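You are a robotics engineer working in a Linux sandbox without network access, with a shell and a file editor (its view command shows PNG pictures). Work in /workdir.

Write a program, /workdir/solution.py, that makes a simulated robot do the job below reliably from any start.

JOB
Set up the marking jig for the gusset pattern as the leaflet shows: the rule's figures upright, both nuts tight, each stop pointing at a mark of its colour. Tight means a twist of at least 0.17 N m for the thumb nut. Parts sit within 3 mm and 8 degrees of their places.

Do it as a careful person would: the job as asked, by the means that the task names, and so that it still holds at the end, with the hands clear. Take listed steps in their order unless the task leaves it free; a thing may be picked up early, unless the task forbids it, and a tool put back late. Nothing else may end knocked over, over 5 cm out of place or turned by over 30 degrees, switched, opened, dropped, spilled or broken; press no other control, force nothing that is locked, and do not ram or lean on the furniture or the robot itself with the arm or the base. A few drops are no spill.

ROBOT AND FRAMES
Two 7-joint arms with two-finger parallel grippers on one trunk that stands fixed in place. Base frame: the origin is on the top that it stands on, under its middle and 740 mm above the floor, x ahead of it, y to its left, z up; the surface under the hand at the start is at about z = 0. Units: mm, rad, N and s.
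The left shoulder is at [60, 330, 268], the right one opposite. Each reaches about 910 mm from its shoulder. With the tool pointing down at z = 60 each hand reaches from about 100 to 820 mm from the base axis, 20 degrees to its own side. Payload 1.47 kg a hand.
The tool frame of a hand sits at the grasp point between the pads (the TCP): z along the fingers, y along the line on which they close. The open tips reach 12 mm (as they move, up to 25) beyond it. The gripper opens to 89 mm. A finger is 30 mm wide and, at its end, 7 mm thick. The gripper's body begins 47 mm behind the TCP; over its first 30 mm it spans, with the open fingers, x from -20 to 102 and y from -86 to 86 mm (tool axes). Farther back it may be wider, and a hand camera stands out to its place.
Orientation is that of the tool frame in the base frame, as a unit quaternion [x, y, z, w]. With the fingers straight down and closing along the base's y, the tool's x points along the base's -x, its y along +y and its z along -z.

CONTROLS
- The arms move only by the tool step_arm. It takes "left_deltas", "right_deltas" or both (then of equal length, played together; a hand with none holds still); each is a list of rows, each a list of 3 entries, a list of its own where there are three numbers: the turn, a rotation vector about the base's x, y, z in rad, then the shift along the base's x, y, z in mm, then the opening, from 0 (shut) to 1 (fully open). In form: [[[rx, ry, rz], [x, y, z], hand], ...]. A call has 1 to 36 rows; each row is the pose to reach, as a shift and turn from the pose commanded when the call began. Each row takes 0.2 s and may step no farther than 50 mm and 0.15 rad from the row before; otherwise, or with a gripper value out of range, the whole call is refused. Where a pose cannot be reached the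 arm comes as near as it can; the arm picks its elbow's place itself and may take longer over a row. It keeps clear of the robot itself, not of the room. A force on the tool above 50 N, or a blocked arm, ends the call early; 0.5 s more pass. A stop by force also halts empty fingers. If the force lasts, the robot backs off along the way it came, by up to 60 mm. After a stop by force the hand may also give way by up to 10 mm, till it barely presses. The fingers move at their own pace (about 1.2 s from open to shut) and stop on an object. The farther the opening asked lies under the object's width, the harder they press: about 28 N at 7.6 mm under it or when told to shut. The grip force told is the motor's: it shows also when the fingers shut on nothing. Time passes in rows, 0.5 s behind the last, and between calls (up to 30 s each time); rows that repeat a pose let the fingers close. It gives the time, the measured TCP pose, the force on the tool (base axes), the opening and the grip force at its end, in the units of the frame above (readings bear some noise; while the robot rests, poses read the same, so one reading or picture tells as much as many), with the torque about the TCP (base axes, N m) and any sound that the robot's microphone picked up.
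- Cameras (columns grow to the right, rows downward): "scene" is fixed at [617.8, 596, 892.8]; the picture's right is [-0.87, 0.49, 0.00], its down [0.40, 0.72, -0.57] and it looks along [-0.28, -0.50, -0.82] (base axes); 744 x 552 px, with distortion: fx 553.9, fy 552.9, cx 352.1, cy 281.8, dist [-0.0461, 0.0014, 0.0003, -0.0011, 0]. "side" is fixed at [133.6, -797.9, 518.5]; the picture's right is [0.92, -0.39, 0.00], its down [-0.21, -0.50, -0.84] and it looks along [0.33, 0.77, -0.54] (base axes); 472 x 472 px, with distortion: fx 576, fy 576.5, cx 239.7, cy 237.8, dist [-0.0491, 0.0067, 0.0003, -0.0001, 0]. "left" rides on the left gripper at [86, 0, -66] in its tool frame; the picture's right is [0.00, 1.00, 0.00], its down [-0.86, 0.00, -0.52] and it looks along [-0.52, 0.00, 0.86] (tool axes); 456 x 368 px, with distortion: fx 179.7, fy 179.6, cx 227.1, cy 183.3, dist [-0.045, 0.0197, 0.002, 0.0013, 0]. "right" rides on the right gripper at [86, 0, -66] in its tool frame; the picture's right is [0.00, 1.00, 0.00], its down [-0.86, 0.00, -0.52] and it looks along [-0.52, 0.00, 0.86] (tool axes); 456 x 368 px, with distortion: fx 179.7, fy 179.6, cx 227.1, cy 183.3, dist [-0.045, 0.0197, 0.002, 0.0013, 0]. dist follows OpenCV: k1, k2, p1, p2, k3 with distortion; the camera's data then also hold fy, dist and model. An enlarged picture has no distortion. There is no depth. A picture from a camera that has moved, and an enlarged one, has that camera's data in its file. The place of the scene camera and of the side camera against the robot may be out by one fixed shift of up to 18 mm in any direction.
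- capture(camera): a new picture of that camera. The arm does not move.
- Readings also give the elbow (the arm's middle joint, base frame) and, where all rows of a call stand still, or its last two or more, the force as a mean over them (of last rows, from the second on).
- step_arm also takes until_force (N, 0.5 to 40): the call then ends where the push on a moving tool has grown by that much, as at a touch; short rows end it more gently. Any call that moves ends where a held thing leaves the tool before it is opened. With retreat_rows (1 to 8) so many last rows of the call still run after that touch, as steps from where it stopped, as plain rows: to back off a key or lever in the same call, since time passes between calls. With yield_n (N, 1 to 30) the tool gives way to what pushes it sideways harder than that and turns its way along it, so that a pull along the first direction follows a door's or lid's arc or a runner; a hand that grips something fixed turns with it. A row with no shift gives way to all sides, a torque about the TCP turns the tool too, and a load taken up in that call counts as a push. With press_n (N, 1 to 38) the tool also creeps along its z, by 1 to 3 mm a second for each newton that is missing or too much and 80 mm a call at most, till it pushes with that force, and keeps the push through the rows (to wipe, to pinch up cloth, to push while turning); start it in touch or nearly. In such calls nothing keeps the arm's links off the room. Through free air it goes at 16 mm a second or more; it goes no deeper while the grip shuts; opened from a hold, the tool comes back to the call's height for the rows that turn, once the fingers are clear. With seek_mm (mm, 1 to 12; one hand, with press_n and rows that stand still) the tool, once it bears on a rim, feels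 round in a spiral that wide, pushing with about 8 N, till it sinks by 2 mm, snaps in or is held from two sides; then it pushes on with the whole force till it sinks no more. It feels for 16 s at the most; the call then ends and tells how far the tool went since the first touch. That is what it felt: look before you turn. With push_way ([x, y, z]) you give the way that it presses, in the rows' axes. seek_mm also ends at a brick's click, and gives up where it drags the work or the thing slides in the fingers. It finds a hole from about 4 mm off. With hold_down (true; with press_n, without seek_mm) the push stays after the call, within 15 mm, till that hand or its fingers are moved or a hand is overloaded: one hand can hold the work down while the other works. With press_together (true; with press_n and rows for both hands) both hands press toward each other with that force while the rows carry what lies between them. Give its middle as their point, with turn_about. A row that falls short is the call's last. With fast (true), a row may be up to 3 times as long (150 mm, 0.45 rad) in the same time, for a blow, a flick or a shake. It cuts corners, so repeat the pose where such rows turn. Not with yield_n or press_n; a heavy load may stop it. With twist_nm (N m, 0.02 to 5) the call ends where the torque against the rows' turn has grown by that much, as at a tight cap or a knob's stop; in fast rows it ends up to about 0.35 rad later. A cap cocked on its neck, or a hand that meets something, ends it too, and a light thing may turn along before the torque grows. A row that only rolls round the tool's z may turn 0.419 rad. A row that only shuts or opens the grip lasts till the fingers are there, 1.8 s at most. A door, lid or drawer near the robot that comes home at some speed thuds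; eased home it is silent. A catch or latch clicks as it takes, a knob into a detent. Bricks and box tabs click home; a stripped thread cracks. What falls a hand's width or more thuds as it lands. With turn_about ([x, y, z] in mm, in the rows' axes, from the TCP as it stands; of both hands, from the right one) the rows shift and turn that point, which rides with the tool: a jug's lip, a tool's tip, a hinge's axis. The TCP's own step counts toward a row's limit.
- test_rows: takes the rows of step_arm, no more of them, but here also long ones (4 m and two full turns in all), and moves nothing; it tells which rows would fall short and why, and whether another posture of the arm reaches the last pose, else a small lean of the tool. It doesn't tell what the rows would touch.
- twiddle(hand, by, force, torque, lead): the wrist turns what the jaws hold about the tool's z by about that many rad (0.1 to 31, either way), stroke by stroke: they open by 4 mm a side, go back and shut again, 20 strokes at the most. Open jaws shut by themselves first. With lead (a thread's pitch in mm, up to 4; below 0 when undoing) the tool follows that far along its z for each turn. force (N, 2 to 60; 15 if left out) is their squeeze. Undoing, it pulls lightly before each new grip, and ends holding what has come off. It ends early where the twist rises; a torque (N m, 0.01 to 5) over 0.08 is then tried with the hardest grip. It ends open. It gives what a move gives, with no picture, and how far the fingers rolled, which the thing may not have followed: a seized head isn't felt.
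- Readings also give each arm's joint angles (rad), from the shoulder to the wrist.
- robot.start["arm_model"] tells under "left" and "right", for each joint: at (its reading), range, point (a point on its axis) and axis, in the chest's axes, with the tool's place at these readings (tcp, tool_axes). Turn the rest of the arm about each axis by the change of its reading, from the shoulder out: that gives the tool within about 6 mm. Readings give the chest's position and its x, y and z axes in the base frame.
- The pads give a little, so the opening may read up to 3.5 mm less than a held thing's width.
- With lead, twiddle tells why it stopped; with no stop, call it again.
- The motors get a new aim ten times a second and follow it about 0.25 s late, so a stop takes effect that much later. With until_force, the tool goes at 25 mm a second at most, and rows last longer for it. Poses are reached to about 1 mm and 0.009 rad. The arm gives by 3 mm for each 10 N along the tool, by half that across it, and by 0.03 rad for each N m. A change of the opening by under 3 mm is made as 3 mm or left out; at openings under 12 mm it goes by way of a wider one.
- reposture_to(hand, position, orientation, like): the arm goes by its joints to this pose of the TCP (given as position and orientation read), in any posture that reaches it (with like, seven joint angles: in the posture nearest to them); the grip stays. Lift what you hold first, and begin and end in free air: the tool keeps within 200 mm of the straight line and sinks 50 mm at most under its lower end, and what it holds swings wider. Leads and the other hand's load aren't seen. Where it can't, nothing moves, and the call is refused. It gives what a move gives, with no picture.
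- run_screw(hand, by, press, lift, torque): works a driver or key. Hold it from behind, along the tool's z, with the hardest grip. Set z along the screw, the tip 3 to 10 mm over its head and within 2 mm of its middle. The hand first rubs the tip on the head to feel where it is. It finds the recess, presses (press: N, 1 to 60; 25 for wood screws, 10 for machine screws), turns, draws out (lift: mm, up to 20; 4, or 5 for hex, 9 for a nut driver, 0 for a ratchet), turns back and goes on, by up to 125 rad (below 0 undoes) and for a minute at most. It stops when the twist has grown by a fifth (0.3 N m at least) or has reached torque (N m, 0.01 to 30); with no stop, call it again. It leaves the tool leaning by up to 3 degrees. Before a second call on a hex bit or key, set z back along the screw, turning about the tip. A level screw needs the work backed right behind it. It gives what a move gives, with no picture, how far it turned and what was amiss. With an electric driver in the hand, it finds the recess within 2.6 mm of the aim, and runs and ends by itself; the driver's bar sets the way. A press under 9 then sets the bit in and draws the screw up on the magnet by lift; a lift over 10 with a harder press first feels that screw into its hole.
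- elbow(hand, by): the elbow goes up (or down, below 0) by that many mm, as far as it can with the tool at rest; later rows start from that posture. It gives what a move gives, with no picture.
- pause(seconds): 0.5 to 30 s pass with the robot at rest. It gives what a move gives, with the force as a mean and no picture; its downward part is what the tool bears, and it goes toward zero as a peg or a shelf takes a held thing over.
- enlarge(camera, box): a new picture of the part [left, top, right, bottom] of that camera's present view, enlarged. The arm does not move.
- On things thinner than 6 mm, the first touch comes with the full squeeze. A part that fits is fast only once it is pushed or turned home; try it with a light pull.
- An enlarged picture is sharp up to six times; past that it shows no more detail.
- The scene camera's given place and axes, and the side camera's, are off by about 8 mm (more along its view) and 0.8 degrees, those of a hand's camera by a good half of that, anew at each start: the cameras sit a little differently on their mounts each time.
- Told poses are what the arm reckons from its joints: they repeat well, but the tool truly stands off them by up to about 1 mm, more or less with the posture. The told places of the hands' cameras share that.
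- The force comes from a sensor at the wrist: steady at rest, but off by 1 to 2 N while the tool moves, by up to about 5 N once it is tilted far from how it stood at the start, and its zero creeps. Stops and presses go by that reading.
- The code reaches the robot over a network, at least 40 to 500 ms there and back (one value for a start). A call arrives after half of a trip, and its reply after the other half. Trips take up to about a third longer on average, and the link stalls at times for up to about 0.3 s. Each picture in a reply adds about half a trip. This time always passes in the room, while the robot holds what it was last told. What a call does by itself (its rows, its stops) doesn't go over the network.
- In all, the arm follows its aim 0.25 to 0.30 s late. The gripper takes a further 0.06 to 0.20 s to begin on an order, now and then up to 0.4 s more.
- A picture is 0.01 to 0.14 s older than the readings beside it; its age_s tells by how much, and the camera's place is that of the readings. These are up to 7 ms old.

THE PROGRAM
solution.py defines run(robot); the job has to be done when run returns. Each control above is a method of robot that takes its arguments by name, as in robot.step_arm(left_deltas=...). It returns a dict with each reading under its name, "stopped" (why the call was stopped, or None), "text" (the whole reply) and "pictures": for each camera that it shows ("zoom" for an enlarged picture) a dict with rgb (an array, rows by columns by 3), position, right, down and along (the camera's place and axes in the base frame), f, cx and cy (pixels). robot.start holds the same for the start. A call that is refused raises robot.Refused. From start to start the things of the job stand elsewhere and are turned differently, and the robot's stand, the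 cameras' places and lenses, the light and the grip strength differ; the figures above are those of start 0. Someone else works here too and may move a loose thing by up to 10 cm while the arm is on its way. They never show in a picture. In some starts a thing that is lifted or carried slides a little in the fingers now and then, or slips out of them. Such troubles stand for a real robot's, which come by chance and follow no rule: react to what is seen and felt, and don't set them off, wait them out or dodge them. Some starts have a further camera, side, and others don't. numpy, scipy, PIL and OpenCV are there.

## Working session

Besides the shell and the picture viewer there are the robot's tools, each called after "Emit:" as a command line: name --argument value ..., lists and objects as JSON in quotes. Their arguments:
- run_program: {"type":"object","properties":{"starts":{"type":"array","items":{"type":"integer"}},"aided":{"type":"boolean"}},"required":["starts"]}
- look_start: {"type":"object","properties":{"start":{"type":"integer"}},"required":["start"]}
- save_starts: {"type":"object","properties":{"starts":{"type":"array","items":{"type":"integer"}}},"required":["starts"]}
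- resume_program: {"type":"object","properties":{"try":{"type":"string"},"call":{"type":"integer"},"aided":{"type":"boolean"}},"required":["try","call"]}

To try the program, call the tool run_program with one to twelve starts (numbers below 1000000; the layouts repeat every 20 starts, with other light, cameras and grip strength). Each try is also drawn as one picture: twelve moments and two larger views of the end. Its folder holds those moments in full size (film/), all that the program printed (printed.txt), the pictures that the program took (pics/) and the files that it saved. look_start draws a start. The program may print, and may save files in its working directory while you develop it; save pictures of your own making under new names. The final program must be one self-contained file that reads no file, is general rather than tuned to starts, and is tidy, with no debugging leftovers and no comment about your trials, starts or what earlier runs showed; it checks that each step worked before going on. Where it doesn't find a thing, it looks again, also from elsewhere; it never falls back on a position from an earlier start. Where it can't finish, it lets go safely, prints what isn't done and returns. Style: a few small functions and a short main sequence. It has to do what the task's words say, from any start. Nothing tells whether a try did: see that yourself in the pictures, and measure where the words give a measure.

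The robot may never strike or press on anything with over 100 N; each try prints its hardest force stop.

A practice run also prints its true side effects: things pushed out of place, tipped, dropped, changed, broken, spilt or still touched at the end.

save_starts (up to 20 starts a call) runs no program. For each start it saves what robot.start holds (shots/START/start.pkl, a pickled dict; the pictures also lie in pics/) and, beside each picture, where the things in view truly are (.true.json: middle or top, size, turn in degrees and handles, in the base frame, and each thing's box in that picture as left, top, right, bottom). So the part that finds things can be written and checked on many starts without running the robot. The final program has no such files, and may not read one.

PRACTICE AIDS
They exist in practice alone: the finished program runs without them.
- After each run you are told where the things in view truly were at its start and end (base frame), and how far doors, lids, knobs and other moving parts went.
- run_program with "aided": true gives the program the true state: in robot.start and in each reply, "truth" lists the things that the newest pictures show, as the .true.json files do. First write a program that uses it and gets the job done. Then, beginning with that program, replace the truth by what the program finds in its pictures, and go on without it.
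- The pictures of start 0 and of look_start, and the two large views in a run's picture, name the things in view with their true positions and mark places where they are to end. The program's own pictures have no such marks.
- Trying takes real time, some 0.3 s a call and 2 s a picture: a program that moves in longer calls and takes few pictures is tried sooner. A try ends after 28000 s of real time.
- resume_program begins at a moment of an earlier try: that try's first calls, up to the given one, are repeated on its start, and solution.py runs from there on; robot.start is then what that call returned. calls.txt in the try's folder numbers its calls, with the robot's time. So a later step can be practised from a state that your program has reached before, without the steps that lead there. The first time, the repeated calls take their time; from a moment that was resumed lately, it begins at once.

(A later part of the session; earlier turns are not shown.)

```bash
cd /workdir; cat src/f_bench.py src/g_plan.py
```

```text
# ---------------------------------------------------------------- the bench, and moving about it

class Bench:
    """The two arms and what is known of the things before them."""

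    def __init__(self, robot):
        self.arms = [Arm(robot, "left"), Arm(robot, "right")]
        self.wall = Thing(WALL, flat(600, 0))
        self.room = [Thing(TABLE, np.eye(4)), Thing(TRUNK, np.eye(4)), self.wall]
        self.jig = self.leaflet = self.top = None
        self.trays, self.parts = [], []
        self.hints, self.setbacks = {}, []

    def things(self, but=None):
        return [t for t in (*self.room, self.jig, self.leaflet, *self.trays, *self.parts) if t not in (None, but)]

    def near(self, point, reach, but=None):
        """The things that may hide some of what lies within the reach of a point."""
        return [t for t in self.things(but)[len(self.room):] if norm(t.centre - point) < t.shape.radius + reach + 60]

    def beside(self, part):
        return self.near(part.centre, part.shape.radius, part)

    def loose(self, kind):
        return [part for part in self.parts if part.kind is kind and part.place is None]

    def missing(self):
        return [kind for kind in KINDS for _ in range(kind.count - sum(part.kind is kind for part in self.parts))]

    def forget(self, part):
        self.parts = [other for other in self.parts if other is not part]
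        self.hints[part.kind] = part.pose

    def set_leaflet(self, T):
        self.leaflet, self.wall.pose = Thing(LEAFLET, T), flat(T[0, 3], 0)

    def move_jig(self, T):
        self.jig.pose = T
        for part in self.parts:
            if part.place is not None:
                part.pose = T @ part.place

    def nearest_arm(self, point):
        return min(self.arms, key=lambda arm: arm.distance_to(point))

    def handiest_arm(self, point):
        return min(self.arms, key=lambda arm: abs(arm.distance_to(point) - 430))


def routes(bench, arm, A, B, twist, part=None, hold=None):
    """Ways from A up, across and down to B that keep the hand and its part clear, the lowest first."""
    space = Space(bench.things(part))
    hand = hand_shape(round(max(arm.asked, 0 if part else arm.opening) / 4) * 4 + 2)

    def room(T):
        least = space.clearance(hand, T, space.clearance(WRIST, arm.wrist(T), 14))
        least = min(least, (arm.distance_to(apply(T, (0, 0, -250))) - 185) / 3)
        return space.clearance(part.shape, T @ hold, least) if part else least

    def needed(T):
        return min(13, *(had - 1 + norm((T - end)[:2, 3]) / 10 + gap(T, end)[1] / 8 for end, had in ends))
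    ends = [(T, room(T)) for T in (A, B)]
    detours = [None, arm.home[:2], (400, 330 * arm.outward), (330, 60 * arm.outward)]
    for height, detour in itertools.product((0, 110, 150, 200, 260, 330), detours):
        up, over = (lifted(T, max(0, height - T[2, 3])) for T in (A, B))
        middle = between(up, over, twist, 0.5)
        if detour is not None:
            middle = frame((*detour, middle[2, 3]), unit(np.cross(-Z, middle[:3, 0])), -Z)
        across = rows_between(up, middle, 48, twist / 2) + rows_between(middle, over, 48, twist / 2)
        rows = rows_between(A, up, 30) + [up] + across + [over] + rows_between(over, B, 25)
        if all(room(T) > needed(T) for T in rows):
            yield rows


def way_to(bench, arm, goal, then=()):
    """Rows that bring the hand to the goal so that it can go on through the further poses; None if there are none."""
    twist = arm.chain.twist_to(arm.reading("joint angles"), goal)
    ways = itertools.islice(routes(bench, arm, arm.pose, goal, twist, arm.part, arm.hold), 4)
    return next((rows for rows in ways if arm.can_play([*rows, *then])), None)


def go(bench, arm, goal):
    rows = way_to(bench, arm, goal)
    if not rows:
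        arm.raise_elbow()
        rows = way_to(bench, arm, goal)
    if not rows or not arm.play(rows):
        raise Trouble(f"the {arm.side} hand {'was stopped on its' if rows else 'has no free'} way")


def park(bench, arm):
    """Take the hand to its side of the bench and lean the upper arm away from the middle."""
    if not arm.parked:
        arm.asked = OPEN
        go(bench, arm, pointing_down(290, 600 * arm.outward, 280, np.radians(230) * arm.outward))
        arm.reposture([0.3, -0.85, -0.85, 2.25, -0.65, 1.5, 0.6])
        arm.parked = True


def make_way(bench, arm):
    for other in bench.arms:
        if other is not arm:
            park(bench, other)
    if arm.parked:
        arm.raise_elbow()


def travel(bench, arm, goal):
    make_way(bench, arm)
    go(bench, arm, goal)


def look_from(bench, arm, point, distance, turn):
    """Bring the camera to about this distance from the point: beyond it, or so many degrees around it."""
    away = point - arm.chain.shoulder
    T = pointing_down(0, 0, 0, np.arctan2(away[1], away[0]) + np.pi + np.radians(turn))
    T[:3, 3] = point - T[:3, :3] @ (MOUNT[:3, 3] + distance * unit(np.array([-0.45, 0, 1])))
    T[2, 3] = max(T[2, 3], 160)
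    arm.asked, space = OPEN, Space(bench.things())
    for pull in (0, 0.15, 0.3, 0.5, 0.75, 1):
        goal = shifted(T, pull * (arm.home - T[:3, 3]))
        if strain(arm, goal, space) < 1.5 and space.clearance(hand_shape(OPEN), goal, 25) > 24:
            with contextlib.suppress(Trouble):
                return travel(bench, arm, goal)
    raise Trouble(f"the {arm.side} hand finds no place to look from")


def strain(arm, tool, space):
    """How awkward a pose is for the arm: 0 if easy, infinite if out of reach."""
    q = arm.chain.solve(tool)
    if q is None or space.clearance(WRIST, arm.wrist(tool), 8) < 8:
        return np.inf
    over = np.maximum(0, (1 - q[3], q[3] - 2.7, abs(q[4]) - 1, 0.35 - q[5], abs(q[6]) - 1.6, abs(q[6]) - 2.5))
    blind = TRUNK.hides(apply(tool, MOUNT[:3, 3]), apply(tool, rectangle(0, 0, 25, 20, 20))).any()
    return over @ (2.5, 3, 0.4, 2, 0.4, 4) + 3 * blind


# ---------------------------------------------------------------- taking stock

TRAY_COLOURS = ("wood", "cream", "gold", "brown", "red")
OVERLOOKS = ((330, 330, 0), (420, 250, 180), (380, 400, 90), (380, 150, -90))


def overview(bench, attempt):
    """For each arm, pictures of its side of the bench from high up; each attempt looks from elsewhere."""
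    x, y, yaw = OVERLOOKS[attempt % len(OVERLOOKS)]
    views = {}
    for arm in sorted(bench.arms, key=lambda arm: arm.parked):
        arm.asked = OPEN
        travel(bench, arm, pointing_down(x, y * arm.outward, 380, np.radians(yaw) * arm.outward))
        views[arm] = arm.tiles()
        if arm.grey is None:
            arm.grey = grey_of(views[arm])
        for view in views[arm]:
            view.grey = arm.grey
    return views


def set_camera(bench, arm, far_views, attempt):
    """Find how the camera sits on the hand, and with it the jig's exact pose. True if the pictures then agree."""
    close_views = []
    for x, distance, turn in ((-110, 230, -135), (110, 300, -45), (-110, 300, 45), (110, 230, 135)):
        point = apply(bench.jig.pose, (x, 0, 20))
        look_from(bench, arm, point, distance + 30 * attempt, turn)
        close_views.append(arm.zoom(point, 125))
    views, found = close_views + far_views, []
    for turn in (0, np.pi):
        T, mount = calibrate(bench.jig.pose @ flat(0, 0, 0, turn), views)
        found.append((min(edge_match(JIG, T, [view]) for view in close_views), T, mount))
    merit, bench.jig.pose, arm.mount = max(found, key=first)
    for view in views:
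        view.mount = arm.mount
    return merit > 0.55


def follow_jig(bench, views):
    """Correct the jig's pose from views that should show it about where it was."""
    T = fit(JIG, bench.jig.pose, views, (5, 5, 0.7, 0.1, 0.1, 1.5), bench.parts, (8, 4))
    if edge_match(JIG, T, views, bench.parts) < 0.48:
        raise JigMoved("the jig is not where it was")
    bench.move_jig(T)


def find_board(shape, share, views, *known):
    """The pose of the jig or a tray: where the plan shows its colours, or one of the known poses if that fits better."""
    rough = find_rectangle(share, *shape.corners.max(0)[:2] - 4)
    poses = [fit(shape, T, views, (6, 6, 0.3, 0.1, 0.1, 2), slides=(10, 6))
             for T in (*known, rough, rough @ flat(0, 0, 0, np.pi))]
    return max(poses, key=lambda T: edge_match(shape, T, views))


def survey(bench, attempt):
    """Find the jig, the leaflet and the trays, and set both cameras; returns views of the whole bench."""
    tiles = overview(bench, attempt)
    views = sum(tiles.values(), [])
    plan = plan_of(views)
    bench.top = find_table(plan)
    bench.set_leaflet(find_leaflet(views))
    bench.jig = Thing(JIG, find_rectangle((plan == "pale") * bench.top, 190, 72))
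    if not all(set_camera(bench, arm, tiles[arm], attempt) for arm in reversed(tiles)):
        raise Trouble("the jig was not found")
    bench.set_leaflet(find_leaflet(views))
    wooden = np.isin(plan_of(views), TRAY_COLOURS) * bench.top
    leftward = PLAN[..., 1] > bench.jig.pose[1, 3]
    bench.trays = [Thing(shape, find_board(shape, wooden * side, tiles[arm]))
                   for shape, side, arm in zip((LEFT_TRAY, RIGHT_TRAY), (leftward, ~leftward), bench.arms)]
    return views


def resurvey(bench, attempt):
    """Find the jig and the trays near where they were; returns views of the whole bench."""
    views = sum(overview(bench, attempt).values(), [])
    plan = plan_of(views, [bench.leaflet])
    for board, colours in zip((bench.jig, *bench.trays), (("pale", "cream"), TRAY_COLOURS, TRAY_COLOURS)):
        nearby = norm(PLAN - board.centre, axis=2) < board.shape.radius + 100
        board.pose = find_board(board.shape, np.isin(plan, colours) * nearby * bench.top, views, board.pose)
    bench.move_jig(bench.jig.pose)
    return views


def take_stock(bench, attempt):
    """See anew where everything is; the rule, the pattern and the pencil are first looked for on their racks."""
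    views = resurvey(bench, attempt) if bench.trays else survey(bench, attempt)
    bench.parts = [part for part in bench.parts if part.place is not None]
    racks = {RULE: (0, -19, 21), PATTERN: (0, 59, 21), PENCIL: (-110, -79, 7)}
    bench.hints = {kind: bench.trays[0].pose @ pose(racks[kind]) for kind in bench.missing() if kind in racks}
    search(bench, views)


def likely_places(bench, views, spare):
    """Where the plan shows the colours of missing parts that no known thing explains: kinds, point and rough pose."""
    wanted = [kind for kind in bench.missing() if kind not in bench.hints]
    plan = plan_of(views, [bench.leaflet, *bench.parts] + [Thing(kind.shape, T) for kind, T in bench.hints.items()])
    places = []
    for colour in dict.fromkeys(kind.colours[0] for kind in wanted):
        kinds, share = [kind for kind in wanted if kind.colours[0] == colour], (plan == colour) * bench.top
        if kinds[0] in (RULE, PATTERN):
            share *= JIG.solids[0].distance(apply(inv(bench.jig.pose), PLAN.reshape(-1, 3))).reshape(share.shape) > 8 \
                if colour == "pale" else True
            T = lifted(find_rectangle(share, *kinds[0].shape.corners.max(0)[:2]), 15)
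            places.append((kinds, T[:3, 3], T))
        else:
            radius = min(kind.shape.radius for kind in kinds)
            places += [(list(dict.fromkeys(kinds)), point, None) for point in find_blobs(share, radius, len(kinds) + spare)]
    return places


def identify(bench, kinds, point, hint, views):
    """Add the missing part that these views show near the point, if they show one."""
    best = SURE, None, None
    for kind in kinds:
        if kind in bench.missing() and best[0] < 0.85:
            best = max(best, (*locate(kind, point, views, bench.near(point, kind.shape.radius), hint), kind), key=first)
    _, T, kind = best
    if kind:
        part = Thing(kind.shape, T, kind)
        if all(norm(other.centre - part.centre) > 8 for other in bench.parts):
            bench.parts.append(part)


def inspect(bench, places, attempt):
    """Look at the places from three sides, group by group, and add the parts that lie there."""
    while places:
        arm = min((bench.nearest_arm(point) for _, point, _ in places), key=lambda arm: arm.parked)
        points = np.array([point for _, point, _ in places])
        own = np.array([bench.nearest_arm(point) is arm for point in points])
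        chosen = own & (norm(points - np.median(points[own], 0), axis=1) < 260)
        chosen[own.argmax()] |= not chosen.any()
        group, places = list(itertools.compress(places, chosen)), list(itertools.compress(places, ~chosen))
        middle = (points[chosen].min(0) + points[chosen].max(0)) / 2
        radii = [1.2 * max(kind.shape.radius for kind in kinds) + 18 for kinds, _, _ in group]
        shots = []
        for turn in np.array((-120, 0, 120)) + (0, 20, -20)[attempt % 3]:
            look_from(bench, arm, middle, 250 if len(group) == 1 and radii[0] < 100 else 320, turn)
            shots.append([arm.zoom(point, radius) for point, radius in zip([middle, *points[chosen]], [220, *radii])])
        wide_views, *close_views = map(list, zip(*shots))
        for tray in bench.trays:
            if norm(tray.centre - middle) < 120:
                tray.pose = fit(tray.shape, tray.pose, wide_views, (2, 2, 0.3, 0.1, 0.1, 0.7), bench.parts, (4,))
        for place, views in zip(group, close_views):
            identify(bench, *place, views)


def search(bench, views=None):
    """Look for the parts that aren't accounted for: where they are expected, and then all over the bench."""
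    for attempt in range(5):
        places = [([kind], apply(T, kind.shape.centre), T) for kind, T in bench.hints.items()]
        if views:
            places += likely_places(bench, views, attempt)
        bench.hints = {}
        inspect(bench, places, attempt)
        if not bench.missing():
            return
        views = sum(overview(bench, attempt).values(), []) if attempt < 4 else None


# ---------------------------------------------------------------- choosing how to move a part

@dataclass(eq=False)
class Grasp:
    """The tool's pose in a part's frame, the part's width there, and the opening to come and go with."""
    pose: np.ndarray
    width: float
    opening: float
    cost: float

    @property
    def hand(self):
        return hand_shape(self.opening, self.width + 5)


def with_play(T, width, cost):
    """A grasp with much and with little play between the open fingers and the part."""
    return [Grasp(T, width, width + play, cost + extra) for play, extra in ((11, 0), (6, 0.6))]


def ways_to_pinch(strip):
    """A strip is held by its edges: deep where there is room under it, else between the corners of leaning pads."""
    width = np.ptp(strip.shape.corners[:, 1])
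    pinches = ((0, 0, strip.bite, 0), (0.7, 15, 1, 10), (-0.7, -15, 1, 10))
    return [with_play(pointing_down(0, 0, -depth, yaw) @ pose(turn=(0, lean, 0)) @ pose((side, 0, -fingertip(width))), width, cost)
            for yaw in (0, np.pi) for lean, side, depth, cost in pinches]


@functools.cache
def ways_to_hold(kind):
    """For each direction from which the fingers can take the kind, its grasps, the firmest first."""
    ways = ways_to_pinch(kind) if kind.bite else []
    for middle, half, axis, cost in kind.waists:
        closing, u, v = np.roll(np.eye(3), -axis, 0)
        width, tip = 2 * half[axis], fingertip(2 * half[axis])
        face = middle + np.array([a * u + b * v for a, b in itertools.product(np.linspace(-0.9, 0.9, 10), repeat=2)]) * half
        for angle, sign in itertools.product(np.radians(range(0, 360, 10)), (1, -1) if kind.likeness == 1 else (1,)):
            z, grasps = np.cos(angle) * u + np.sin(angle) * v, []
            extent = abs(z) @ half
            depths = np.arange(max(extent + 2, 6), 5.3 - extent, -max(1.5, extent / 7))
            for depth, side in itertools.product(depths, (0, -6, 6, -12, 12)):
                T = frame(middle + z * (depth - tip), sign * closing, z) @ pose((side, 0, 0))
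                local = apply(inv(T), face)
                cover = np.mean((abs(local[:, 0]) < 15) & (abs(local[:, 2] - tip + 21) < 19))
                if cover > 0.2:
                    grasps += with_play(T, width, cost + 2.5 * (1 - cover) ** 2 + 0.02 * abs(side) + 0.01 * (extent - depth))
            if grasps:
                ways.append(sorted(grasps, key=lambda grasp: grasp.cost))
    return ways


def lookout(tool):
    """Where the hand waits and looks before it goes to this pose."""
    return lifted(backed(tool, 55), 60)


class Stance:
    """A way of holding a part at one pose, and what that costs in strain and in lack of room."""

    def __init__(self, part, way, T, space, slack, cost, place=None):
        self.part, self.way, self.pose, self.space, self.place = part, way, T, space, place
        self.slack, self.cost, self.tool, self.strains, self.squeezes = slack, cost, T @ way[0].pose, {}, {}

    def strain(self, arm):
        if arm not in self.strains:
            cost = strain(arm, self.tool, self.space) + 0.1 * arm.parked
            self.strains[arm] = max(cost, strain(arm, lookout(self.tool), self.space)) if cost < np.inf else cost
        return self.strains[arm]

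    def likeness(self, other):
        """1 for stances in which the tool stands the same, down to 0 for those that differ much."""
        same_place = norm(self.tool[:3, 3] - other.tool[:3, 3]) < 60
        return same_place * max(0, (self.tool[:3, :3] * other.tool[:3, :3]).sum() - 2)

    def tightness(self, grasp):
        if grasp not in self.squeezes:
            tool, least = lifted(self.pose, self.slack) @ grasp.pose, 3.5
            for T in (tool, backed(tool, 12), backed(tool, 35), lifted(tool, 20), lookout(tool)):
                least = self.space.clearance(grasp.hand, T, least, 0.7) if least > 0.7 else least
            self.squeezes[grasp] = 0.3 * (3.5 - least) ** 2 if least > 0.7 else np.inf
        return self.squeezes[grasp]


@dataclass
class Leg:
    """One move of a part by one hand."""
    arm: Arm
    grasp: Grasp
    take: Stance
    give: Stance


def uprightness(up):
    """0 for a part that stands upright, 1 for one that lies, 2 for one that is upside down."""
    return round(np.arccos(np.clip(up[2], -1, 1)) / (np.pi / 2))


def resting_poses(bench, part, next_arm):
    """Costs and poses for putting the part aside on clear bench, where the next arm can take it up."""
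    spots = PLAN[::10, ::10][(bench.top & np.roll(bench.top, 40, 1) & np.roll(bench.top, -40, 1))[::10, ::10]] * (1, 1, 0.3)
    room = np.min([t.shape.distance(apply(inv(t.pose), spots)) for t in bench.things()[1:]], 0)
    costs = np.where(room > part.shape.radius + 12, (np.maximum(0, 130 - room) / 70) ** 2, np.inf)
    costs += norm(spots - part.centre, axis=1) / 600
    costs += np.maximum(0, 260 - spots[:, 0]) / 50
    for arm in (bench.handiest_arm(part.centre), next_arm):
        costs += np.maximum(0, abs(arm.distance_to(spots) - 400) - 70) / 80
    found, before = [], uprightness(part.pose[2])
    while len(found) < 48 * len(part.kind.rests) and costs.min() < np.inf:
        spot, cost = spots[costs.argmin()], costs.min() + 3.5 + 3 * part.moves
        costs[norm(spots - spot, axis=1) < 110] = np.inf
        for up, yaw in itertools.product(part.kind.rests, np.radians(range(0, 360, 30))):
            R = flat(0, 0, 0, yaw) @ standing_on(up)
            T = shifted(R, (*(spot - apply(R, part.shape.centre))[:2], -apply(R, part.shape.corners)[:, 2].min()))
            inward = max(0, apply(R, Z if uprightness(up) < 2 else -Y) @ unit((next_arm.chain.shoulder - spot) * (1, 1, 0)))
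            no_gain = (3 + 3 * before + 5 * part.moves) * (uprightness(up) >= before)
            found.append((cost + 3 * uprightness(up) + no_gain + inward, T, None))
    return found


def pairings(bench, part, ends):
    """Stances for taking the part and for giving it up at one of the ends, paired, with the cost of their leaning."""
    kind, crowded, free = part.kind, Space(bench.things()), Space(bench.things(part))
    ups, steepest = np.reshape([T[2, :3] for _, T, _ in ends], (-1, 3)), max(kind.lean, 62)
    for way in ways_to_hold(kind):
        tool, takes, gives = way[0].pose, [], []
        for T in (part.pose @ turn for turn in kind.turns):
            if lean_of(T @ tool) < steepest:
                takes.append(Stance(part, way, T, crowded, kind.slack[0], 1.2 * (lean_of(T @ tool) / 45) ** 2))
        for cost, T, place in itertools.compress(ends, (ups @ tool[:3, 2] < -np.cos(np.radians(steepest))) & bool(takes)):
            lean, camera_down = lean_of(T @ tool), max(0, -(T @ tool)[2, 0])
            if place is None:
                gives.append(Stance(part, way, T, free, kind.slack[1], cost + (lean / 45) ** 2))
            elif lean <= kind.lean:
                gives.append(Stance(part, way, T, free, kind.slack[2], cost + 2 * (lean / 45) ** 2 + 1.5 * camera_down, place))
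        yield from ((take.cost + give.cost, take, give) for take in takes for give in gives)


def cheapest(pairs, arms, refused):
    """The leg that costs least; it costs more to stand much as the arm has already failed to."""
    best, least = None, np.inf
    for (base, take, give), arm in itertools.product(pairs, arms):
        if base >= least:
            break
        for stance in (take, give):
            base += stance.strain(arm) + 3 * sum(map(stance.likeness, refused[arm])) if base < least else 0
        for grasp in take.way:
            cost = base + grasp.cost
            if cost >= least:
                break
            for stance in (take, give):
                cost += stance.tightness(grasp) if cost < least else 0
            if cost < least:
                best, least = Leg(arm, grasp, take, give), cost
    return best


def out_of_reach(bench, leg):
    """The stance that the arm can't get to along a free way, if there is one."""
    arm, part = leg.arm, leg.take.part
    take, give = leg.take.pose @ leg.grasp.pose, leg.give.pose @ leg.grasp.pose
    make_way(bench, arm)
    arm.asked, taking, joints = leg.grasp.opening, [backed(take, 35), take], arm.chain.solve(take)
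    if joints is None or not way_to(bench, arm, lookout(take), taking):
        return leg.take
    start, end = lifted(take, RISE), lifted(give, part.kind.entry + HOVER)
    carries = routes(bench, arm, start, end, arm.chain.twist_to(joints, end), part, inv(leg.grasp.pose))
    if not any(way_to(bench, arm, lookout(take), taking + rows + [give, lookout(give)]) for rows in itertools.islice(carries, 3)):
        return leg.give
    return None


def choose_leg(bench, jobs):
    """The best leg for one of the jobs, each a part with its possible ends; None if there is none."""
    pairs = sorted((pair for part, ends in jobs for pair in pairings(bench, part, ends)), key=first)
    refused = {arm: [stance for other, stance in bench.setbacks if other is arm] for arm in bench.arms}
    for _ in range(20):
        leg = cheapest(pairs, bench.arms, refused)
        stance = leg and out_of_reach(bench, leg)
        if not stance:
            return leg
        stance.strains[leg.arm] = np.inf
        refused[leg.arm].append(stance)


def plan_move(bench, kind, place):
    """A leg that fits a part of this kind, or makes that easier: by turning it, passing it on or clearing its neighbour."""
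    goal, parts = bench.jig.pose @ place, bench.loose(kind)
    next_arm = bench.handiest_arm(goal[:3, 3])
    seats = [(0, goal @ turn, place @ turn) for turn in kind.turns]
    leg = choose_leg(bench, [(part, seats + resting_poses(bench, part, next_arm)) for part in parts])
    if not leg:
        def distance(other):
            return min(norm(other.centre - point) for point in [goal[:3, 3]] + [part.centre for part in parts])
        for other in sorted((p for p in bench.parts if p.place is None and p not in parts and distance(p) < 130), key=distance):
            leg = leg or choose_leg(bench, [(other, resting_poses(bench, other, next_arm))])
    if not leg:
        raise Trouble(f"no grasp reaches the {kind.name}")
    return leg
```

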